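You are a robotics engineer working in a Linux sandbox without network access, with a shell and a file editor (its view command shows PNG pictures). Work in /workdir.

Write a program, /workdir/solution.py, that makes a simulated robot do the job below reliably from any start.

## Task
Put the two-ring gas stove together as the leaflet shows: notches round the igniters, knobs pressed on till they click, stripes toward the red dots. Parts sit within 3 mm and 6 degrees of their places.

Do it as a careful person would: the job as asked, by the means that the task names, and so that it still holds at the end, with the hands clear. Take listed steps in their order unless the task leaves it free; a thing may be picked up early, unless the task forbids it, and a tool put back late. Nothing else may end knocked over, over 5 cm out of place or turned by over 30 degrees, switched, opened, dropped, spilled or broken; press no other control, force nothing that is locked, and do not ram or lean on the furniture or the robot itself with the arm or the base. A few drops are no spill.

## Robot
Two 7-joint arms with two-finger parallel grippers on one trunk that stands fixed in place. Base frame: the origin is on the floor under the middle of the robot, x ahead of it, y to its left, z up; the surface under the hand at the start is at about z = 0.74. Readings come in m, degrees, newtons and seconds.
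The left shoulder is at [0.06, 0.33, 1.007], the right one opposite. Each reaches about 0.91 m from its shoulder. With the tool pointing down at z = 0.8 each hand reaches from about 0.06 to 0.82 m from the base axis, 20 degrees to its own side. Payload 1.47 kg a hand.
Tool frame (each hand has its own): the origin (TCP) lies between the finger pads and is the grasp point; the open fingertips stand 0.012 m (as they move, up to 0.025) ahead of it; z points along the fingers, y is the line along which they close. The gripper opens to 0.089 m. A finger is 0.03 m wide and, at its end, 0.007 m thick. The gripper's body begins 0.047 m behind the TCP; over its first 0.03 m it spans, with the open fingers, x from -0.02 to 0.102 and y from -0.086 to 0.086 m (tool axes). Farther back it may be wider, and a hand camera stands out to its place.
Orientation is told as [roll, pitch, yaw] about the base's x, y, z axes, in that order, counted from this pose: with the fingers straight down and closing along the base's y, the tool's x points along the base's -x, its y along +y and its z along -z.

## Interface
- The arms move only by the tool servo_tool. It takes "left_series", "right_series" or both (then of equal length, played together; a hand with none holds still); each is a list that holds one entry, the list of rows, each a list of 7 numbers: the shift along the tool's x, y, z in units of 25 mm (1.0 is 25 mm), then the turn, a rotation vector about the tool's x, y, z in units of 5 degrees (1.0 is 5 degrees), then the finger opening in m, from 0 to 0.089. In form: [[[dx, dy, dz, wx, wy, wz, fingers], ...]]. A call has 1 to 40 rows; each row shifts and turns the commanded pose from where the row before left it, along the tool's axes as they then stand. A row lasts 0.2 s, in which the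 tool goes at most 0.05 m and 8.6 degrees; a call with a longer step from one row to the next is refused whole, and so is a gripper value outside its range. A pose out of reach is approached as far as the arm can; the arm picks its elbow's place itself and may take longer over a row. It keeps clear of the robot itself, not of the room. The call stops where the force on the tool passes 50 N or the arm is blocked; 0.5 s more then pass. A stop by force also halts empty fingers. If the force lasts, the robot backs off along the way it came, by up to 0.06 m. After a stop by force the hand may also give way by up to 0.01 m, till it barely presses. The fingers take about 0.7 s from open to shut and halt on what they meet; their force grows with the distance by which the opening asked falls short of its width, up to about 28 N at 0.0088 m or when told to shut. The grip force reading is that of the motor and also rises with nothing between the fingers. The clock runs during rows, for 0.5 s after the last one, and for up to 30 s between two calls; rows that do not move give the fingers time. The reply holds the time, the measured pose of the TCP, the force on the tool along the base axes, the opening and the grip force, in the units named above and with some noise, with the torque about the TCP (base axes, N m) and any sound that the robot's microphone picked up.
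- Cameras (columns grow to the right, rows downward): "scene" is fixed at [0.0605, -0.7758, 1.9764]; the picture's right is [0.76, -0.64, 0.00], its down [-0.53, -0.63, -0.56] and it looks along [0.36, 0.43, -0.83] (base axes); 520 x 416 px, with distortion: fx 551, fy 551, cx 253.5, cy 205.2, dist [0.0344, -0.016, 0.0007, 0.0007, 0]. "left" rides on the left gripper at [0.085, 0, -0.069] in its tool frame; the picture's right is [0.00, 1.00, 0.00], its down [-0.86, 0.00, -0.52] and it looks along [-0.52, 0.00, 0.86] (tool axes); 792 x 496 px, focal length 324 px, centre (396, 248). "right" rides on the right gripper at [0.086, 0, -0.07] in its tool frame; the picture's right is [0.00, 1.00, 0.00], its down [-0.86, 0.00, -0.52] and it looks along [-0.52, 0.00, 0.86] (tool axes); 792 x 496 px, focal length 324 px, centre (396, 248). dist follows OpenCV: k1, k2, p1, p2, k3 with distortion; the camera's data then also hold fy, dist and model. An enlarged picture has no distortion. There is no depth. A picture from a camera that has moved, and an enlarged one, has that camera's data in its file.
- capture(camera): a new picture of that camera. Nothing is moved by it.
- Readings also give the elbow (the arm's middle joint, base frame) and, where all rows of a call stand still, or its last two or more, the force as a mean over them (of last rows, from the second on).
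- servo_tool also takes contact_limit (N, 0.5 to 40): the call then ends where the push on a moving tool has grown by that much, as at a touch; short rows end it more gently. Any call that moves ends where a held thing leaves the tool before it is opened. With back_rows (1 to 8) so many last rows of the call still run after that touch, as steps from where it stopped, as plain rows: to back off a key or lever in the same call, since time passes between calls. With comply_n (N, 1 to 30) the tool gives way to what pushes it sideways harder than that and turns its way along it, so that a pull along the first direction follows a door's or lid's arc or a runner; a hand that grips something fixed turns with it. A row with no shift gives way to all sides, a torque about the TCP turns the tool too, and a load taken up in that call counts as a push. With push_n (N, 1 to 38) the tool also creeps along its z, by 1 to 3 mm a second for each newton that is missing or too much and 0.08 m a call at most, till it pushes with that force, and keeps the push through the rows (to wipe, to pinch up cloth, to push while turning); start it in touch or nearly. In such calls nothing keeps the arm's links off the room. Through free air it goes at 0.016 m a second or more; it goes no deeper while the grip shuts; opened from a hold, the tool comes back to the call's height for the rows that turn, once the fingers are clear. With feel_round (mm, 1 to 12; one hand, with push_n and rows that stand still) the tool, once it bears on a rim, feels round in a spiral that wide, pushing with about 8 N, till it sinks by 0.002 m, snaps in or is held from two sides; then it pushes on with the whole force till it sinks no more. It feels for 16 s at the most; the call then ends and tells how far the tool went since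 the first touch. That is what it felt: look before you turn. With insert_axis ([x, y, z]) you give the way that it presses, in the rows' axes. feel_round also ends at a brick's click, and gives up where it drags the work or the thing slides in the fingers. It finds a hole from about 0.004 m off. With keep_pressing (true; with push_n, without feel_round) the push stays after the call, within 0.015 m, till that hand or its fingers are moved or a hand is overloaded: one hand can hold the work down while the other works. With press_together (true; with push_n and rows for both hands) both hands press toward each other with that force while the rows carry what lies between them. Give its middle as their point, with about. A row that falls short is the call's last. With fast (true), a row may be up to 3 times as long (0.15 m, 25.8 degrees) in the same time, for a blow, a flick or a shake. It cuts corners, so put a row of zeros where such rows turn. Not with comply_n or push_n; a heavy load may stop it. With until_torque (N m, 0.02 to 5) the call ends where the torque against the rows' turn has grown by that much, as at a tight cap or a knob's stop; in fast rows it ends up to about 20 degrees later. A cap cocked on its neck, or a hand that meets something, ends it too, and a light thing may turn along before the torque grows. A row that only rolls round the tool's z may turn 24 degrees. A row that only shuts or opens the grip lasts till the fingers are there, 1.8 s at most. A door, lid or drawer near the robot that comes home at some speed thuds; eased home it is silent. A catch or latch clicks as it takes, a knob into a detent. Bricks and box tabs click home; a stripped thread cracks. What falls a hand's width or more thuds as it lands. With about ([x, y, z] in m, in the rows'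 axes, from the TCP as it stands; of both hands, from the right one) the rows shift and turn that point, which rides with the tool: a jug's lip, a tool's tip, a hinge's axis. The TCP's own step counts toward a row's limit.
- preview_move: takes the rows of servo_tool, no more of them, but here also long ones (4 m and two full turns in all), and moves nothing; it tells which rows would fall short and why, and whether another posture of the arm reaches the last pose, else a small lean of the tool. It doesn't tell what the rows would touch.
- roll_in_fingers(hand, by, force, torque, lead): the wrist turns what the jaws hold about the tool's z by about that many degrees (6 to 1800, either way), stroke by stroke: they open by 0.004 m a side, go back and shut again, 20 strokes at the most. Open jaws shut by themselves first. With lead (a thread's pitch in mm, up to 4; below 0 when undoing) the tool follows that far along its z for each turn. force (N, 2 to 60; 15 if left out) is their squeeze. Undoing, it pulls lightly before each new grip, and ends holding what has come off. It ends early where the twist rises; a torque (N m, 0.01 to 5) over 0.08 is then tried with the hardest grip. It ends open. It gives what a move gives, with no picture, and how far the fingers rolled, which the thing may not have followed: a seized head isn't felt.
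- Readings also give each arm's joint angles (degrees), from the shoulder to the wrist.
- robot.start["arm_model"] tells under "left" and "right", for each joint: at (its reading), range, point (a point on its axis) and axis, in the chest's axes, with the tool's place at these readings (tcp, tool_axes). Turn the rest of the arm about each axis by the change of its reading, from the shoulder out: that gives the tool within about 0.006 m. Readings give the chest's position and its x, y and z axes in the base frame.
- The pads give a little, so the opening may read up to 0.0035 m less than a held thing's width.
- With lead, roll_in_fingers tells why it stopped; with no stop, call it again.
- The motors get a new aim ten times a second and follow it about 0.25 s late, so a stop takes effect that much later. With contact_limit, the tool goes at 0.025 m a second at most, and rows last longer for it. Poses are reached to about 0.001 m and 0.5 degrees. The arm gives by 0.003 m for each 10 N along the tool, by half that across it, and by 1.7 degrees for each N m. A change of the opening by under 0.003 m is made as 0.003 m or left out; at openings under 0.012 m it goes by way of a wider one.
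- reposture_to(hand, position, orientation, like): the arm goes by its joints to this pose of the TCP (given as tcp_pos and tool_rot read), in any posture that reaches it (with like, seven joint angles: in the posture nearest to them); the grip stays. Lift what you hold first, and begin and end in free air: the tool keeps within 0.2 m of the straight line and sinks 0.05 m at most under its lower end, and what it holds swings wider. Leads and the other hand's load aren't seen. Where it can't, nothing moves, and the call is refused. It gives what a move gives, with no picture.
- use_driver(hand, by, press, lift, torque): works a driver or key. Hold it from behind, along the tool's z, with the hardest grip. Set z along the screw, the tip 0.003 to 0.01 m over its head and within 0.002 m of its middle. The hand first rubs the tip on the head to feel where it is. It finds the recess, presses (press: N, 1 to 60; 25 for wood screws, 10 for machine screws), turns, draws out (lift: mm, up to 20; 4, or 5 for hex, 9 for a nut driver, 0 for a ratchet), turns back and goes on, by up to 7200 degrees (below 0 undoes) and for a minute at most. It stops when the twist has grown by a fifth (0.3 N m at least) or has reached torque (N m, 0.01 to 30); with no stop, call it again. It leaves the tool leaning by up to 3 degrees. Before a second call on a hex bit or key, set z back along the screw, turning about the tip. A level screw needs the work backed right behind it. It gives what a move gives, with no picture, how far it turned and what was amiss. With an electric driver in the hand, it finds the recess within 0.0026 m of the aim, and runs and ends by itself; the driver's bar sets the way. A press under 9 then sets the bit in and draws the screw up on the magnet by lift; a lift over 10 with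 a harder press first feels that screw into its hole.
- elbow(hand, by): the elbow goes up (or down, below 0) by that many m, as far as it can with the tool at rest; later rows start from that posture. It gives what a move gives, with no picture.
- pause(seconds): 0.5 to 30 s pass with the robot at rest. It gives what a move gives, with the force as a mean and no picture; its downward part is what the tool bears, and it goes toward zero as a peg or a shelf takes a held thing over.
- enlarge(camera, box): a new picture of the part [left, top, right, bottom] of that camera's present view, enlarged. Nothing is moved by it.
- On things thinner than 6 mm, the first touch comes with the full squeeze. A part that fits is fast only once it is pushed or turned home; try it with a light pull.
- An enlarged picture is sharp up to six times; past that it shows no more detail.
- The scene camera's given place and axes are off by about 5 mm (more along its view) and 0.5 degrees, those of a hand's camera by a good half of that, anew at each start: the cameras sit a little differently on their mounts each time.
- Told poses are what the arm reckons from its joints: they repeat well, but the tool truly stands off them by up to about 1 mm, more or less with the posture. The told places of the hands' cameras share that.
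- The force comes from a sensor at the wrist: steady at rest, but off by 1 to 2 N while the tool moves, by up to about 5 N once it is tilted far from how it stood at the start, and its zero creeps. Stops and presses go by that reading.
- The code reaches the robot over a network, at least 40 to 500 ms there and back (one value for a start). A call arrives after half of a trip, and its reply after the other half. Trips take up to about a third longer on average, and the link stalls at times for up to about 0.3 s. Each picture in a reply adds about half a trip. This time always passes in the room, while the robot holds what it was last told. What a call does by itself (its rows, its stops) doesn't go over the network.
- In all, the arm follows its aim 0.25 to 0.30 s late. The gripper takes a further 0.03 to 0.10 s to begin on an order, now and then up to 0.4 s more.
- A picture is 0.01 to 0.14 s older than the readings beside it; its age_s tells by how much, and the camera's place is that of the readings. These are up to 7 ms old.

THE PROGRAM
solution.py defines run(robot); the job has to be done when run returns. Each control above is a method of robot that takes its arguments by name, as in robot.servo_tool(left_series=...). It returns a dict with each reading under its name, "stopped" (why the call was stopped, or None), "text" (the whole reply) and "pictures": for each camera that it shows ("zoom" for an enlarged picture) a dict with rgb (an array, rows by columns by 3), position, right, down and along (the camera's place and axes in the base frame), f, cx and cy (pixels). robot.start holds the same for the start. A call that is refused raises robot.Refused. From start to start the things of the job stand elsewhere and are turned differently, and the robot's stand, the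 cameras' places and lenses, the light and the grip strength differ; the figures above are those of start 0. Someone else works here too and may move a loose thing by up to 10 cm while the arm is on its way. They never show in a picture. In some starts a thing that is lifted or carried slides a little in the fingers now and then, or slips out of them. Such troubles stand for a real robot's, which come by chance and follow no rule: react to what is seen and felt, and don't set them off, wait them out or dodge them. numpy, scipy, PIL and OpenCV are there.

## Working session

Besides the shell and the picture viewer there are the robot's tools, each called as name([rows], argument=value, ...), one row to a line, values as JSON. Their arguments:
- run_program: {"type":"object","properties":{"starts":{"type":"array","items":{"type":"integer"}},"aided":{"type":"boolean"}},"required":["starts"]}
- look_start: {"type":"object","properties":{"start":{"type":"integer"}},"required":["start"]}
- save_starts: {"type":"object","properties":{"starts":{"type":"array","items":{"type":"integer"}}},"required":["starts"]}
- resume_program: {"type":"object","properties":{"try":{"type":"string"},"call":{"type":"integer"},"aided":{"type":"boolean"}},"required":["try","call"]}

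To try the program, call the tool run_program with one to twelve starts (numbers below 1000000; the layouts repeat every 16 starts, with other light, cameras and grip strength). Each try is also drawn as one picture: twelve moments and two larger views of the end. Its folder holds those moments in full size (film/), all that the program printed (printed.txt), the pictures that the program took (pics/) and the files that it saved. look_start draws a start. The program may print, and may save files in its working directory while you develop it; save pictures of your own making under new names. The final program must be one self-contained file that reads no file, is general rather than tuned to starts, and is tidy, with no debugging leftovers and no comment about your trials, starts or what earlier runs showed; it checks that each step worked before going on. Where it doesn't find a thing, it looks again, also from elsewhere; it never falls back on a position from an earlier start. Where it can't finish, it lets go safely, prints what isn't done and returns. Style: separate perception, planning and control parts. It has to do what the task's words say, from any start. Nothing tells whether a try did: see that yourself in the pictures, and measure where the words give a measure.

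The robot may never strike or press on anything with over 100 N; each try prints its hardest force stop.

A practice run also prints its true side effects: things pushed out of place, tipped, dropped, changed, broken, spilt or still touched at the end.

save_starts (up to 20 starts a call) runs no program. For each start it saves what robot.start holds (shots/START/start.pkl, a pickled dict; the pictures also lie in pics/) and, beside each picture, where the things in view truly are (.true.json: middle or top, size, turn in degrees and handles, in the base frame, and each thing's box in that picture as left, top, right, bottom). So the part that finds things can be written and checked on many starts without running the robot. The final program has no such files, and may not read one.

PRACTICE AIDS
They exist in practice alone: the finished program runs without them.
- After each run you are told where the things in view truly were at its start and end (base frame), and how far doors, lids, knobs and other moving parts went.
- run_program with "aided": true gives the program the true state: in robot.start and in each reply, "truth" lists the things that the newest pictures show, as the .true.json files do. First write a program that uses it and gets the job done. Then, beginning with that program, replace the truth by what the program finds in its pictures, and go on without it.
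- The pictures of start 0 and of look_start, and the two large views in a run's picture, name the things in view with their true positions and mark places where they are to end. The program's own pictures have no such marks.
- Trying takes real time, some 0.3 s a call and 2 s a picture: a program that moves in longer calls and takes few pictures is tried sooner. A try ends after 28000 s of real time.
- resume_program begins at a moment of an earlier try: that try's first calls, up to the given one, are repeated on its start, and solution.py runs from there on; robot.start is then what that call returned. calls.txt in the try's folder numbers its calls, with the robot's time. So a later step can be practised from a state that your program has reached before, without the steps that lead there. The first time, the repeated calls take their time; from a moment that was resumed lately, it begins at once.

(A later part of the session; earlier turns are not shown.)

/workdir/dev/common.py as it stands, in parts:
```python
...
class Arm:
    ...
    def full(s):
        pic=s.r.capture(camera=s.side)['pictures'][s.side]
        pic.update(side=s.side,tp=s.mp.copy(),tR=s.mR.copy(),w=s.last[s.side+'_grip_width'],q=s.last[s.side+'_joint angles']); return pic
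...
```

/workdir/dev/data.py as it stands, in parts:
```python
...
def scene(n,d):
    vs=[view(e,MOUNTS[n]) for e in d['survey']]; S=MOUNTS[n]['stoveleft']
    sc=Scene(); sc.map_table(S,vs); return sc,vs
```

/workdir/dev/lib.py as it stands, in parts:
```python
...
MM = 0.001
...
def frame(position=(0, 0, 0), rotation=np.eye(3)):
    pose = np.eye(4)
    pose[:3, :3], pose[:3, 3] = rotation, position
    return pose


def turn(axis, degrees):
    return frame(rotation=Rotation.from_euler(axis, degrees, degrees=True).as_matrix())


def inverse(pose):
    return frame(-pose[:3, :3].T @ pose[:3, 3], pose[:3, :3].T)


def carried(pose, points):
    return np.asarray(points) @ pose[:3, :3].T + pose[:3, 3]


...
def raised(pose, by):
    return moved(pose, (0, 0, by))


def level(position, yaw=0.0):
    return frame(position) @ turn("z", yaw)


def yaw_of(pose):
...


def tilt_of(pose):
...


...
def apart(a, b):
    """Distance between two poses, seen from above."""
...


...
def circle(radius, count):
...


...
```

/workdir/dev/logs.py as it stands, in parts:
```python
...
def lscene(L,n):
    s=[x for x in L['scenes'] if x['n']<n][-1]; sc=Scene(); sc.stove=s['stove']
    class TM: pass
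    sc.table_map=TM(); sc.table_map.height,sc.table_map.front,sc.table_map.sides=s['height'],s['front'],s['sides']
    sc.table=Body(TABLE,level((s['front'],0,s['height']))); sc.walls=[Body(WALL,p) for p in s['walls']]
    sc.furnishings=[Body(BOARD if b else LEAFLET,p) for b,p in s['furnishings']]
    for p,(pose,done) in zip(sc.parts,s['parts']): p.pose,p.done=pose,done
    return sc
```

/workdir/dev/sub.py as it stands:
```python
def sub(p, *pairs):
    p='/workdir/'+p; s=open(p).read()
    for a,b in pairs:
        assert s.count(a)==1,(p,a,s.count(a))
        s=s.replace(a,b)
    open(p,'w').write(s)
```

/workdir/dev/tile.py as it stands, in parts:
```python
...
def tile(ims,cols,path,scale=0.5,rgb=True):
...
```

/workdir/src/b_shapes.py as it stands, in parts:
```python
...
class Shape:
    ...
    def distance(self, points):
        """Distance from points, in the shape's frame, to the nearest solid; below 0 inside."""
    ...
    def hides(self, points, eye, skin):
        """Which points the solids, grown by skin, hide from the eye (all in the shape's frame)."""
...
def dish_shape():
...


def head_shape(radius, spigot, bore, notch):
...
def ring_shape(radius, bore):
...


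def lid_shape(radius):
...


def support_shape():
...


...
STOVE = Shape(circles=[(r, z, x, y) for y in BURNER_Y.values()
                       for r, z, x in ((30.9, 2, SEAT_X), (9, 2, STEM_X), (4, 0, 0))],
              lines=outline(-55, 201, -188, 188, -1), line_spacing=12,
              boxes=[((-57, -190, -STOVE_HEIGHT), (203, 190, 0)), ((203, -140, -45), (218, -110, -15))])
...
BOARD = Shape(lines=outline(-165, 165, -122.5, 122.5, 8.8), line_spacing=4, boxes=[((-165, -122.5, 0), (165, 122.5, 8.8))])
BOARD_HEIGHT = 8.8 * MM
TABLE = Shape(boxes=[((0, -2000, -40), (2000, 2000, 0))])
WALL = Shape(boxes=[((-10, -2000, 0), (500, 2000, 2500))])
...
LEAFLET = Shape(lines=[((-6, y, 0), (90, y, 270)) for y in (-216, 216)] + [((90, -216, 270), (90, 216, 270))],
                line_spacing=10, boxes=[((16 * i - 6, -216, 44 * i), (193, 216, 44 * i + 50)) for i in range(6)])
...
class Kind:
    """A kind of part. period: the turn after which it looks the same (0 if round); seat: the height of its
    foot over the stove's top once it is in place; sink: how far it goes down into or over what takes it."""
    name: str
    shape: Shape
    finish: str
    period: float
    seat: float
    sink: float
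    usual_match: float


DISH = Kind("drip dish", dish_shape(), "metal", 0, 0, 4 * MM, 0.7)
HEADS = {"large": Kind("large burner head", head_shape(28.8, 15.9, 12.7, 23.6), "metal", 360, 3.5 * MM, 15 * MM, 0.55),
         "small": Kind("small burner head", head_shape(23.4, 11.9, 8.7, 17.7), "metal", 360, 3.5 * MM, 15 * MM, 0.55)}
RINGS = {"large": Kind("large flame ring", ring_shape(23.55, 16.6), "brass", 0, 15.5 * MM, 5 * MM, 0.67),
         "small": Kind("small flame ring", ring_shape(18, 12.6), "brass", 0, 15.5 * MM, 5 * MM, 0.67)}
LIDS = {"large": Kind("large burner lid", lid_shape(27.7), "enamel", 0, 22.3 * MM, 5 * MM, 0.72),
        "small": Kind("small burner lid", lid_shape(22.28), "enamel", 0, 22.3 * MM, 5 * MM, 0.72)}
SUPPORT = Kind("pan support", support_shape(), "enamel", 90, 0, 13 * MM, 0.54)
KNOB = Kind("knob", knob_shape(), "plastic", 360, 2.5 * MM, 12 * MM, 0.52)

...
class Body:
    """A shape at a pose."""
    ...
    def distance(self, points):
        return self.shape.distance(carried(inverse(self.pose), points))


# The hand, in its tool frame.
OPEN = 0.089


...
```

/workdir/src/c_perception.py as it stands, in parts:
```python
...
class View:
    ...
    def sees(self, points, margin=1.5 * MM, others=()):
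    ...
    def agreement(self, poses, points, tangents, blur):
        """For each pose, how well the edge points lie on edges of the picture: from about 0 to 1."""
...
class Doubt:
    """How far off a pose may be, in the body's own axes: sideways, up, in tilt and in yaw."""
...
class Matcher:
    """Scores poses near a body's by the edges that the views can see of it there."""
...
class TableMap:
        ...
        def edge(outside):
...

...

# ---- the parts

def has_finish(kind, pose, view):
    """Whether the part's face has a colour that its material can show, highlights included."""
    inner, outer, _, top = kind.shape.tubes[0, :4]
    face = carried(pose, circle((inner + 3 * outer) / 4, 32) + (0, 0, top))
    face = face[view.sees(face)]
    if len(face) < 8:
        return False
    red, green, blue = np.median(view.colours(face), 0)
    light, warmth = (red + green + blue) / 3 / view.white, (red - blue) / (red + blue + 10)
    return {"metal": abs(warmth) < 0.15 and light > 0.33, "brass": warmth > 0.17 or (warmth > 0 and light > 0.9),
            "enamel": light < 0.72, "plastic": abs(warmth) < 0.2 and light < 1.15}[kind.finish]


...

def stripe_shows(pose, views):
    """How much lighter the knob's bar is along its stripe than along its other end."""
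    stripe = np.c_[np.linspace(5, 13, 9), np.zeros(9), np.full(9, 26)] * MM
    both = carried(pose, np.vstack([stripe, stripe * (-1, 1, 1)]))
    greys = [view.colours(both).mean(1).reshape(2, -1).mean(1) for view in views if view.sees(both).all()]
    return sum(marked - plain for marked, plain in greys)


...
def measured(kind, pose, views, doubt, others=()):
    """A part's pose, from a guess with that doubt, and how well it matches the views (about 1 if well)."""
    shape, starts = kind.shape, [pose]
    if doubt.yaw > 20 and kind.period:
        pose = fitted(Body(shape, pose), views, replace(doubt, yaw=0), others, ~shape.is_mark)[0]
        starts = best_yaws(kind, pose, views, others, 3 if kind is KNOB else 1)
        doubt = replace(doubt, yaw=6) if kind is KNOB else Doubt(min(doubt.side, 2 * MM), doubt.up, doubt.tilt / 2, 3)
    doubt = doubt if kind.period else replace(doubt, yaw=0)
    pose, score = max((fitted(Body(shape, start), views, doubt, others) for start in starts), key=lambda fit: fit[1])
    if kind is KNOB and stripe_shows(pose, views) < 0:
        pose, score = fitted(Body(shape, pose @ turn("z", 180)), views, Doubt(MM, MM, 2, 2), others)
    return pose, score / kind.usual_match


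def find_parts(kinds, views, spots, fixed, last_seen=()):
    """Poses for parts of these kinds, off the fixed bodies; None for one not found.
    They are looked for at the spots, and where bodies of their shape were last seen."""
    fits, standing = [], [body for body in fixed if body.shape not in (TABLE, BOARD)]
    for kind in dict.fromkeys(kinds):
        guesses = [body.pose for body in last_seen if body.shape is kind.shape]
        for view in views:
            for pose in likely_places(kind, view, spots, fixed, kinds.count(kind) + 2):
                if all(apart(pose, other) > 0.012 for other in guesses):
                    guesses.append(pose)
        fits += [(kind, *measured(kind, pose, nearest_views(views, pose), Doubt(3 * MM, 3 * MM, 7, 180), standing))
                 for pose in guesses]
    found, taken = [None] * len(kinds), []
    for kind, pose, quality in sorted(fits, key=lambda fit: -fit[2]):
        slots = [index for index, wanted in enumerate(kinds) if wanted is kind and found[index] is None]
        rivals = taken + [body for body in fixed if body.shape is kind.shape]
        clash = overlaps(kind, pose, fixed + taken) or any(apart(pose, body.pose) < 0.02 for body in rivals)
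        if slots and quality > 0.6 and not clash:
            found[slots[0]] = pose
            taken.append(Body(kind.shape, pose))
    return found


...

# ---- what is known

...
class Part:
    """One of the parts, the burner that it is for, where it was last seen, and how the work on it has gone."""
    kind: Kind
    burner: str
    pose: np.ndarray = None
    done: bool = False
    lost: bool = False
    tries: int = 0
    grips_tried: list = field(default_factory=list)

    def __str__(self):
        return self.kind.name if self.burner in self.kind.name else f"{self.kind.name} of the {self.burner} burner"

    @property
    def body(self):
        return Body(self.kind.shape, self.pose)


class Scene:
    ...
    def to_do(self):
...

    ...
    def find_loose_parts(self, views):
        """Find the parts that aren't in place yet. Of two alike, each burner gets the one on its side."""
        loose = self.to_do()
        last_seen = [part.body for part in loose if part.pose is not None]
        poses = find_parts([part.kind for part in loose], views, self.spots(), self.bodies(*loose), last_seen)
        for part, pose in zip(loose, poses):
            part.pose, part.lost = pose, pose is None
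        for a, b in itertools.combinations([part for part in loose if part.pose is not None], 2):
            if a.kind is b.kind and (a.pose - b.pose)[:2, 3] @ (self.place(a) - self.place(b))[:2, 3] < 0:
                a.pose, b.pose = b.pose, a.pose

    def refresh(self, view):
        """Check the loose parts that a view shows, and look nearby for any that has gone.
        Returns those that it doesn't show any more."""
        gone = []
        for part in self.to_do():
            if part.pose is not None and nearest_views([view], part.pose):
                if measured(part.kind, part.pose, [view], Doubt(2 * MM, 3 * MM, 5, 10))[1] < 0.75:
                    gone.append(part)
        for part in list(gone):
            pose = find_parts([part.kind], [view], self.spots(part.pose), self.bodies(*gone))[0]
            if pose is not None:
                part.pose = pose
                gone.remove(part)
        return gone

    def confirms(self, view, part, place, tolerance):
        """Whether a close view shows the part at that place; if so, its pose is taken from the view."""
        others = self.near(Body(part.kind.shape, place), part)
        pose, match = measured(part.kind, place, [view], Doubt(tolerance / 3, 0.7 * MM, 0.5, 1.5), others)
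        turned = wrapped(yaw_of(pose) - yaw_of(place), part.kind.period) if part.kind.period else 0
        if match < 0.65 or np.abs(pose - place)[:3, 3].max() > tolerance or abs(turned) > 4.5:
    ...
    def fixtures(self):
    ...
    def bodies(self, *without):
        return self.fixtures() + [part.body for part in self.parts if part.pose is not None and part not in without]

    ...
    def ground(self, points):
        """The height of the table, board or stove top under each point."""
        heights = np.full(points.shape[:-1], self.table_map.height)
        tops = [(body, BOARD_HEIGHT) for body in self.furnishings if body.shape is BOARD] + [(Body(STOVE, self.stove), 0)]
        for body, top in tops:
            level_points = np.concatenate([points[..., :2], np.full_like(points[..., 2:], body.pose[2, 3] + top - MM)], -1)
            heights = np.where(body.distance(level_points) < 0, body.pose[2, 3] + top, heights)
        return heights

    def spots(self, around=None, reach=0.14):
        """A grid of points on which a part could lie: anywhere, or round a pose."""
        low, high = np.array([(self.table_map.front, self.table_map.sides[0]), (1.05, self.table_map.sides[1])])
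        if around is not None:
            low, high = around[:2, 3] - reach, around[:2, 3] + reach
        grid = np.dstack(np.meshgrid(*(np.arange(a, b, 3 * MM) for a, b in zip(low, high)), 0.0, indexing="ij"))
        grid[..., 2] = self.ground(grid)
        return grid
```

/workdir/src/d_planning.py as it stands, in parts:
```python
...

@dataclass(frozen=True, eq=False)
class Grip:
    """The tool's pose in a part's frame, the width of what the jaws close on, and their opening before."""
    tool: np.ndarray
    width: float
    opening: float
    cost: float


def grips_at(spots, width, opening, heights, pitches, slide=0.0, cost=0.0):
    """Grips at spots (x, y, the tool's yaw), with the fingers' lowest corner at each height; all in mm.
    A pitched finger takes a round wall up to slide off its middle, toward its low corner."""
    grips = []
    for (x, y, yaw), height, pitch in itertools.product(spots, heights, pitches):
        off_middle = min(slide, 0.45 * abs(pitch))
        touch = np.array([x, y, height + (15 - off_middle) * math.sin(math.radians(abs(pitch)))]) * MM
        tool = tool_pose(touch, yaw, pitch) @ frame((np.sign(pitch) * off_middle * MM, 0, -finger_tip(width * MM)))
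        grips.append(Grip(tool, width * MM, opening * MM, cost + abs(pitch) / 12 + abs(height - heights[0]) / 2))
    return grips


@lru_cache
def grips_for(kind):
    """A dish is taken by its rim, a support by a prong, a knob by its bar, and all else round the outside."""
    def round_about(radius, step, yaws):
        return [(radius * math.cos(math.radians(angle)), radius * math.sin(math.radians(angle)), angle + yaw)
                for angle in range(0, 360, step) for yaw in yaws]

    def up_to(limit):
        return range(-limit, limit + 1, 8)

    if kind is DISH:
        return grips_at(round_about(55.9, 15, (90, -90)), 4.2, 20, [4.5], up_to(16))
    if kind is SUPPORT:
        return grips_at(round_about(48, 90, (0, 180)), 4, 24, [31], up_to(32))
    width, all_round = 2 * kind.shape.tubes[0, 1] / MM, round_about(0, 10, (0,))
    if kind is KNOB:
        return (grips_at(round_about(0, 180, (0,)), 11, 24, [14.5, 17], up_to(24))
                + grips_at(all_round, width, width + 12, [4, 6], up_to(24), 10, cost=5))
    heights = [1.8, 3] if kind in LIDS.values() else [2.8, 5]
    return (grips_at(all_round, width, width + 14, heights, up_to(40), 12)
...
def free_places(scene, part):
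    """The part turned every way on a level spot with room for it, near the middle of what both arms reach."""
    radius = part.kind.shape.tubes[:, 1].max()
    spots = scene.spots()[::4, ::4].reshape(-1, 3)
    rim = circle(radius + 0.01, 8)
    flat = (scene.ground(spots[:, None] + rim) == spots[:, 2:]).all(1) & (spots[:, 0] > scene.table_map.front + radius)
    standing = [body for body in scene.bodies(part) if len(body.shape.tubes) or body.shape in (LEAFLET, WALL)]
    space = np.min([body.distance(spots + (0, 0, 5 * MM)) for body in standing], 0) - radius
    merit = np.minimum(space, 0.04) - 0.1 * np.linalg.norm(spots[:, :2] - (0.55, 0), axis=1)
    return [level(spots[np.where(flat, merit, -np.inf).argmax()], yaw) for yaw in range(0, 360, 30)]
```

```bash
cd /workdir && mkdir -p bak/v2 && cp src/*.py bak/v2/
python3 - <<'E'
import sys,re; sys.path.insert(0,'dev')
from sub import sub
sub('src/b_shapes.py',
('''@dataclass(frozen=True, eq=False)
class Kind:
    """A kind of part. period: the turn after which it looks the same (0 if round); seat: the height of its
    foot over the stove's top once it is in place; sink: how far it goes down into or over what takes it."""
''','''# Ways in which a part can come to lie, each as the tilts to try.
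FLAT, UPRIGHT, ON_ITS_SIDE, OVERTURNED = (0,), (0, 16, 32), (90,), (131, 148, 164, 180)


@dataclass(frozen=True, eq=False)
class Kind:
    """A kind of part. period: the turn after which it looks the same (0 if round); seat: the height of its
    foot over the stove's top once it is in place; sink: how far it goes down into or over what takes it;
    usual_match: the share of its edges that a picture shows as a rule; lies: how it can lie after a fall."""
'''),
('''    usual_match: float

''','''    usual_match: float
    lies: tuple = (UPRIGHT, ON_ITS_SIDE, OVERTURNED)

'''),
('''DISH = Kind("drip dish", dish_shape(), "metal", 0, 0, 4 * MM, 0.7)
HEADS = {"large": Kind("large burner head", head_shape(28.8, 15.9, 12.7, 23.6), "metal", 360, 3.5 * MM, 15 * MM, 0.55),
         "small": Kind("small burner head", head_shape(23.4, 11.9, 8.7, 17.7), "metal", 360, 3.5 * MM, 15 * MM, 0.55)}
RINGS = {"large": Kind("large flame ring", ring_shape(23.55, 16.6), "brass", 0, 15.5 * MM, 5 * MM, 0.67),
         "small": Kind("small flame ring", ring_shape(18, 12.6), "brass", 0, 15.5 * MM, 5 * MM, 0.67)}
LIDS = {"large": Kind("large burner lid", lid_shape(27.7), "enamel", 0, 22.3 * MM, 5 * MM, 0.72),
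        "small": Kind("small burner lid", lid_shape(22.28), "enamel", 0, 22.3 * MM, 5 * MM, 0.72)}
SUPPORT = Kind("pan support", support_shape(), "enamel", 90, 0, 13 * MM, 0.54)
''','''DISH = Kind("drip dish", dish_shape(), "metal", 0, 0, 4 * MM, 0.7, (UPRIGHT,))
HEADS = {size: Kind(f"{size} burner head", head_shape(*radii), "metal", 360, 3.5 * MM, 15 * MM, 0.55)
         for size, radii in (("large", (28.8, 15.9, 12.7, 23.6)), ("small", (23.4, 11.9, 8.7, 17.7)))}
RINGS = {size: Kind(f"{size} flame ring", ring_shape(*radii), "brass", 0, 15.5 * MM, 5 * MM, 0.67,
                    (UPRIGHT, ON_ITS_SIDE))
         for size, radii in (("large", (23.55, 16.6)), ("small", (18, 12.6)))}
LIDS = {size: Kind(f"{size} burner lid", lid_shape(radius), "enamel", 0, 22.3 * MM, 5 * MM, 0.72)
        for size, radius in (("large", 27.7), ("small", 22.28))}
SUPPORT = Kind("pan support", support_shape(), "enamel", 90, 0, 13 * MM, 0.54, (UPRIGHT,))
'''),
('''        return self.shape.distance(carried(inverse(self.pose), points))
''','''        return self.shape.distance(carried(inverse(self.pose), points))

    def top(self, points):
        """The body's height over each point, as if it stood level."""
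        return self.pose[2, 3] + self.shape.top(carried(inverse(level(self.pose[:3, 3], yaw_of(self.pose))), points))
'''))
s=open('src/c_perception.py').read()
a=s.index('def has_finish('); b=s.index('def stripe_shows(')
s=s[:a]+'''def has_finish(kind, pose, views):
    """Whether the part shows a colour that its material can have, highlights included."""
    inner, outer, low, high = kind.shape.tubes[0, :4]
    if 60 < tilt_of(pose) < 120:
        face = circle(outer, 32) + (0, 0, (low + high) / 2)
    else:
        face = circle((inner + 3 * outer) / 4, 32) + (0, 0, high if tilt_of(pose) < 90 else low)
    face, body = carried(pose, face), Body(kind.shape, pose)
    colours = [view.colours(face)[view.sees(face, others=(body,))] / view.white for view in views]
    if sum(map(len, colours)) < 8:
        return False
    red, green, blue = np.median(np.vstack(colours), 0)
    light, warmth = (red + green + blue) / 3, (red - blue) / (red + blue + 0.06)
    finish = kind.finish if tilt_of(pose) < 120 else "plain"
    return {"metal": abs(warmth) < 0.15 and light > 0.33, "brass": warmth > 0.17 or (warmth > 0 and light > 0.9),
            "enamel": light < 0.72, "plain": abs(warmth) < 0.2 and light < 1.15}[finish]


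def shows_by_marks(kind, pose):
    """Of a knob that has fallen over, the circles alone show too little."""
    return kind is KNOB and tilt_of(pose) > 45


def postures(kind, tilts):
    """Poses with the part's middle at the origin, leaning by each of the tilts toward all sides."""
    for tilt in tilts:
        for side in np.linspace(0, 360, max(1, round(18 * math.sin(math.radians(tilt)))), endpoint=False):
            leaning = turn("z", side) @ turn("y", tilt)
            for yaw in range(0, 180, 45 if shows_by_marks(kind, leaning) else 180):
                yield leaning @ turn("z", yaw) @ frame(-kind.shape.middle)


def thinned(things, count):
    return things[np.linspace(0, len(things) - 1, count).astype(int)]


def resting_on(spots, posture, shape):
    """The poses in which a shape in that posture comes to rest over each of the spots."""
    relief, heights = spots[..., 2].astype(np.float32), np.zeros(spots.shape[:2])
    for x, y, z in carried(posture, thinned(shape.probes, 48)):
        shift = np.float32([[1, 0, -y / SPOT_SPACING], [0, 1, -x / SPOT_SPACING]])
        heights = np.maximum(heights, cv2.warpAffine(relief, shift, relief.shape[::-1], flags=cv2.INTER_NEAREST) - z)
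    poses = np.tile(posture, (relief.size, 1, 1))
    poses[:, :3, 3] += np.c_[spots.reshape(-1, 3)[:, :2], heights.ravel()]
    return poses


def likely_poses(kind, views, spots, tilts):
    """The poses, resting on the spots (a grid of points), in which the part's edges show best; best first."""
    shape, count = kind.shape, spots[..., 0].size
    blur = max(1.8 * MM, 0.05 * shape.radius if max(tilts) else 0)
    sights = [np.flatnonzero(view.sees(spots.reshape(-1, 3) + shape.middle, 4 * MM)) for view in views]
    view_counts = np.bincount(np.concatenate(sights), minlength=count)
    best_scores, best_poses = np.zeros(count), np.zeros((count, 4, 4))
    for posture in postures(kind, tilts):
        poses, scores = resting_on(spots, posture, shape), np.zeros(count)
        showing = ~shape.hides(shape.points, carried(inverse(posture), (0, 0, 1)), -0.25 * MM)
        edges = thinned(np.flatnonzero(showing & (~shape.is_mark | shows_by_marks(kind, posture))), 36)
        for view, seen in zip(views, sights):
            for some in (seen[first:first + 4000] for first in range(0, len(seen), 4000)):
                scores[some] += view.agreement(poses[some], shape.points[edges], shape.tangents[edges], blur)
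        scores /= view_counts + 0.2
        better = scores > best_scores
        best_scores[better], best_poses[better] = scores[better], poses[better]
    highest = cv2.dilate(best_scores.reshape(spots.shape[:2]), np.ones((7, 7))).ravel()
    peaks = np.flatnonzero((best_scores == highest) & (best_scores > 0.17))
    return best_poses[peaks[np.argsort(-best_scores[peaks])]]


'''+s[b:]
a=s.index('def find_parts('); b=s.index('# ---- what is known')
s=s[:a]+'''@dataclass(frozen=True, eq=False)
class Sighting:
    """A pose in which a part may lie, how well it matches, and that weighed by how much of the part shows."""
    kind: Kind
    pose: np.ndarray
    quality: float
    weight: float


def sightings(kind, views, spots, lies, fixed, count, last_seen=()):
    """Where a part may be, off the fixed bodies, with the weightiest first. It is looked for where it was
    last seen, and in each of its lies at that many of the spots."""
    def is_possible(pose):
        return not collides(kind, pose, fixed) and has_finish(kind, pose, nearest_views(views, kind, pose))

    guesses, found = list(last_seen), []
    for tilts in lies:
        guesses += itertools.islice(filter(is_possible, likely_poses(kind, views, spots, tilts)), count)
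    standing = [body for body in fixed if body.shape not in (TABLE, BOARD)]
    for guess in guesses:
        close = nearest_views(views, kind, guess)
        pose, quality = measured(kind, guess, close, Doubt(3 * MM, 3 * MM, 8, 180), standing)
        shown = sum(len(points) for _, points, _ in Matcher(Body(kind.shape, pose), close, standing).sights)
        if quality > 0.55 and not collides(kind, pose, fixed):
            found.append(Sighting(kind, pose, quality, (quality - 0.5) * shown / len(kind.shape.points)))
    return sorted(found, key=lambda sighting: -sighting.weight)


def find_parts(kinds, views, spots, fixed, last_seen=()):
    """Poses for parts of these kinds that lie about flat; None for one not found.
    They are looked for at the spots, and where bodies of their shape were last seen."""
    options = [sighting for kind in dict.fromkeys(kinds)
               for sighting in sightings(kind, views, spots, [FLAT], fixed, kinds.count(kind) + 6,
                                         [body.pose for body in last_seen if body.shape is kind.shape])]
    found, taken = [None] * len(kinds), []
    for sighting in sorted(options, key=lambda sighting: -sighting.quality):
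        slots = [index for index, kind in enumerate(kinds) if kind is sighting.kind and found[index] is None]
        if slots and sighting.quality > 0.6 and not collides(sighting.kind, sighting.pose, taken):
            found[slots[0]] = sighting.pose
            taken.append(Body(sighting.kind.shape, sighting.pose))
    return found


def nearest_views(views, kind, pose):
    """The three nearest of the views that show the middle of a part at that pose."""
    middle = carried(pose, kind.shape.middle) + circle(0.012, 8)
    return sorted((view for view in views if view.sees(middle).all()), key=lambda view: apart(view.pose, pose))[:3]


def collides(kind, pose, bodies):
    """Whether a part there would be well inside one of the bodies, or in the place of its like."""
    rounds = carried(raised(pose, 3 * MM), kind.shape.points[~kind.shape.is_mark])
    upper = rounds[rounds[:, 2] >= np.median(rounds[:, 2])]
    return any((body.distance(upper) < 0).mean() > 0.3 or (body.shape is kind.shape and apart(pose, body.pose) < 0.02)
               for body in bodies)


'''+s[b:]
open('src/c_perception.py','w').write(s)
sub('src/b_shapes.py',('"plastic", 360','"plain", 360'))
sub('src/c_perception.py',
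('''# ---- the parts
''','''# ---- the parts

SPOT_SPACING = 3 * MM

'''),
('''    if doubt.yaw > 20 and kind.period:
        pose''','''    if shows_by_marks(kind, pose):
        doubt = replace(doubt, yaw=min(doubt.yaw, 20))
    elif doubt.yaw > 20 and kind.period:
        pose'''),
('''        poses = find_parts([part.kind for part in loose], views, self.spots(), self.bodies(*loose), last_seen)
        for part, pose in zip(loose, poses):
            part.pose, part.lost = pose, pose is None
        for a, b in itertools.combinations([part for part in loose if part.pose is not None], 2):''',
'''        fixed = self.bodies(*loose)
        poses = find_parts([part.kind for part in loose], views, self.spots(fixed), fixed, last_seen)
        for part, pose in zip(loose, poses):
            part.pose, part.lost = part.pose if pose is None else pose, pose is None
        for a, b in itertools.combinations([part for part in loose if not part.lost], 2):'''),
('''    def refresh(self, view):
        """Check the loose parts that a view shows, and look nearby for any that has gone.
        Returns those that it doesn't show any more."""
        gone = []
        for part in self.to_do():
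            if part.pose is not None and nearest_views([view], part.pose):
                if measured(part.kind, part.pose, [view], Doubt(2 * MM, 3 * MM, 5, 10))[1] < 0.75:
                    gone.append(part)
        for part in list(gone):
            pose = find_parts([part.kind], [view], self.spots(part.pose), self.bodies(*gone))[0]
            if pose is not None:
                part.pose = pose
                gone.remove(part)
        return gone
''','''    def refresh(self, view):
        """Check the loose parts that a view shows, and look nearby for any that has gone."""
        gone = [part for part in self.to_do() if not part.lost and nearest_views([view], part.kind, part.pose)
                and measured(part.kind, part.pose, [view], Doubt(2 * MM, 3 * MM, 5, 10))[1] < 0.75]
        for part in list(gone):
            fixed = self.bodies(*gone)
            pose = find_parts([part.kind], [view], self.spots(fixed, part.pose), fixed)[0]
            if pose is not None:
                part.pose = pose
                gone.remove(part)

    def look_for(self, part, views, around=None, reach=0.0):
        """Sightings of a part that may lie any way up, on anything: round a pose, or anywhere.
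        Only the weightiest one at each place is kept."""
        fixed, kept = self.bodies(part), []
        for sighting in sightings(part.kind, views, self.spots(fixed, around, reach), part.kind.lies, fixed, 6):
            if all(apart(sighting.pose, other.pose) > 0.025 for other in kept):
                kept.append(sighting)
        return kept
'''),
('''[part.body for part in self.parts if part.pose is not None and part not in without]''','''[part.body for part in self.parts if not part.lost and part not in without]'''),
('''    lost: bool = False''','''    lost: bool = True'''),
('''        heights = np.full(points.shape[:-1], self.table_map.height)
        tops = [(body, BOARD_HEIGHT) for body in self.furnishings if body.shape is BOARD] + [(Body(STOVE, self.stove), 0)]
        for body, top in tops:
            level_points = np.concatenate([points[..., :2], np.full_like(points[..., 2:], body.pose[2, 3] + top - MM)], -1)
            heights = np.where(body.distance(level_points) < 0, body.pose[2, 3] + top, heights)
        return heights

    def spots(self, around=None, reach=0.14):
        """A grid of points on which a part could lie: anywhere, or round a pose."""
        low, high = np.array([(self.table_map.front, self.table_map.sides[0]), (1.05, self.table_map.sides[1])])
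        if around is not None:
            low, high = around[:2, 3] - reach, around[:2, 3] + reach
        grid = np.dstack(np.meshgrid(*(np.arange(a, b, 3 * MM) for a, b in zip(low, high)), 0.0, indexing="ij"))
        grid[..., 2] = self.ground(grid)
        return grid
''','''        return self.relief([body for body in self.fixtures() if body.shape in (BOARD, STOVE)], points)

    def relief(self, bodies, points):
        """The height of the table, or of the bodies on it, at each point."""
        tops = [body.top(points) for body in bodies if body.shape not in (LEAFLET, WALL)]
        return np.maximum(np.max(tops, 0), self.table_map.height)

    def spots(self, bodies, around=None, reach=0.14):
        """A grid of points on top of the bodies: all over the table, or round a pose."""
        low, high = np.array([(self.table_map.front, self.table_map.sides[0]), (1.05, self.table_map.sides[1])])
        if around is not None:
            low, high = around[:2, 3] - reach, around[:2, 3] + reach
        xs, ys = (np.arange(first, last, SPOT_SPACING) for first, last in zip(low, high))
        grid = np.dstack(np.meshgrid(xs, ys, 0.0, indexing="ij"))
        grid[..., 2] = self.relief(bodies, grid)
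        return grid
'''))
sub('src/d_planning.py',('scene.spots()[::4, ::4]','scene.spots(scene.fixtures())[::4, ::4]'))
s=open('dev/logs.py').read().replace("p.pose,p.done=pose,done","p.pose,p.done,p.lost=pose,done,pose is None"); open('dev/logs.py','w').write(s)
E
dev/build.sh; cat dev/t_find.py
```

```text
built
import sys; sys.path.insert(0,'/workdir/dev')
from data import *
import lib
DEBUG=[]; m0=lib.measured
def m(kind,pose,*a,**k):
    r=m0(kind,pose,*a,**k); DEBUG.append((kind,r[0],r[1],pose)); return r
lib.measured=m
for n in map(int,sys.argv[1:]):
    d=load(n); sc,vs=scene(n,d); t=time.time(); DEBUG.clear()
    kinds=[p.kind for p in sc.parts]
    found=find_parts(kinds,vs,sc.spots(),sc.fixtures()); t=time.time()-t
    T=parts_of([t for e in d['survey'] for t in e['truth']])
    line=f'{n} {t:.0f}s '; lo=[]; 
    for k,p in zip(kinds,found):
        if p is None:
            line+=f'\n   MISSING {k.name}'
            for x in DEBUG:
                if x[0] is k: line+=f'\n      {x[3][:3,3]*1e3} {x[1][:3,3]*1e3} {x[2]:.2f}'
            line+=str([(t['centre'],t['tilt']) for t in T if KINDS[t['name']] is k])
            continue
        tr=min([t for t in T if KINDS[t['name']] is k],key=lambda t:np.linalg.norm(p[:3,3]-t['centre']))
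        e=errs(k,p,tr); s=[x[2] for x in DEBUG if x[1] is p][0]; lo.append(s)
        if np.abs(e[:3]).max()>3 or abs(e[3])>7 or abs(e[4])>8: line+=f"\n   {k.name} err {e} tilt {tr['tilt']} score {s:.2f}"
    false=[(round(x[2],2),x[0].name) for x in DEBUG if not any(p is not None and apart(x[1],p)<0.015 for p in found)]
    print(line,'\n  ',np.array(lo),'false',sorted(false)[::-1][:3],len(DEBUG),flush=True)
```

```bash
cd /workdir; ls; ls src dev bak; wc -l src/*.py
```

```text
__pycache__
bak
data
dev
pics
runs
shots
solution.py
src
start0
tmp
v.png
bak:
v1
v2

dev:
ba.py
ba2.py
build.sh
common.py
data.py
dims.py
drops.py
dropsheet.py
lib.py
logs.py
rect.py
rz.py
show.sh
sub.py
summ.sh
t_close.py
t_find.py
t_map.py
t_plan.py
t_stove.py
tail_collect.py
tail_drop.py
tail_log.py
tail_settle.py
tile.py
tune.py
x_rank.py
x_search.py
x_search2.py

src:
a_geometry.py
b_shapes.py
c_perception.py
d_planning.py
e_control.py
f_job.py
  104 src/a_geometry.py
  235 src/b_shapes.py
  610 src/c_perception.py
  334 src/d_planning.py
  170 src/e_control.py
  290 src/f_job.py
 1743 total
```

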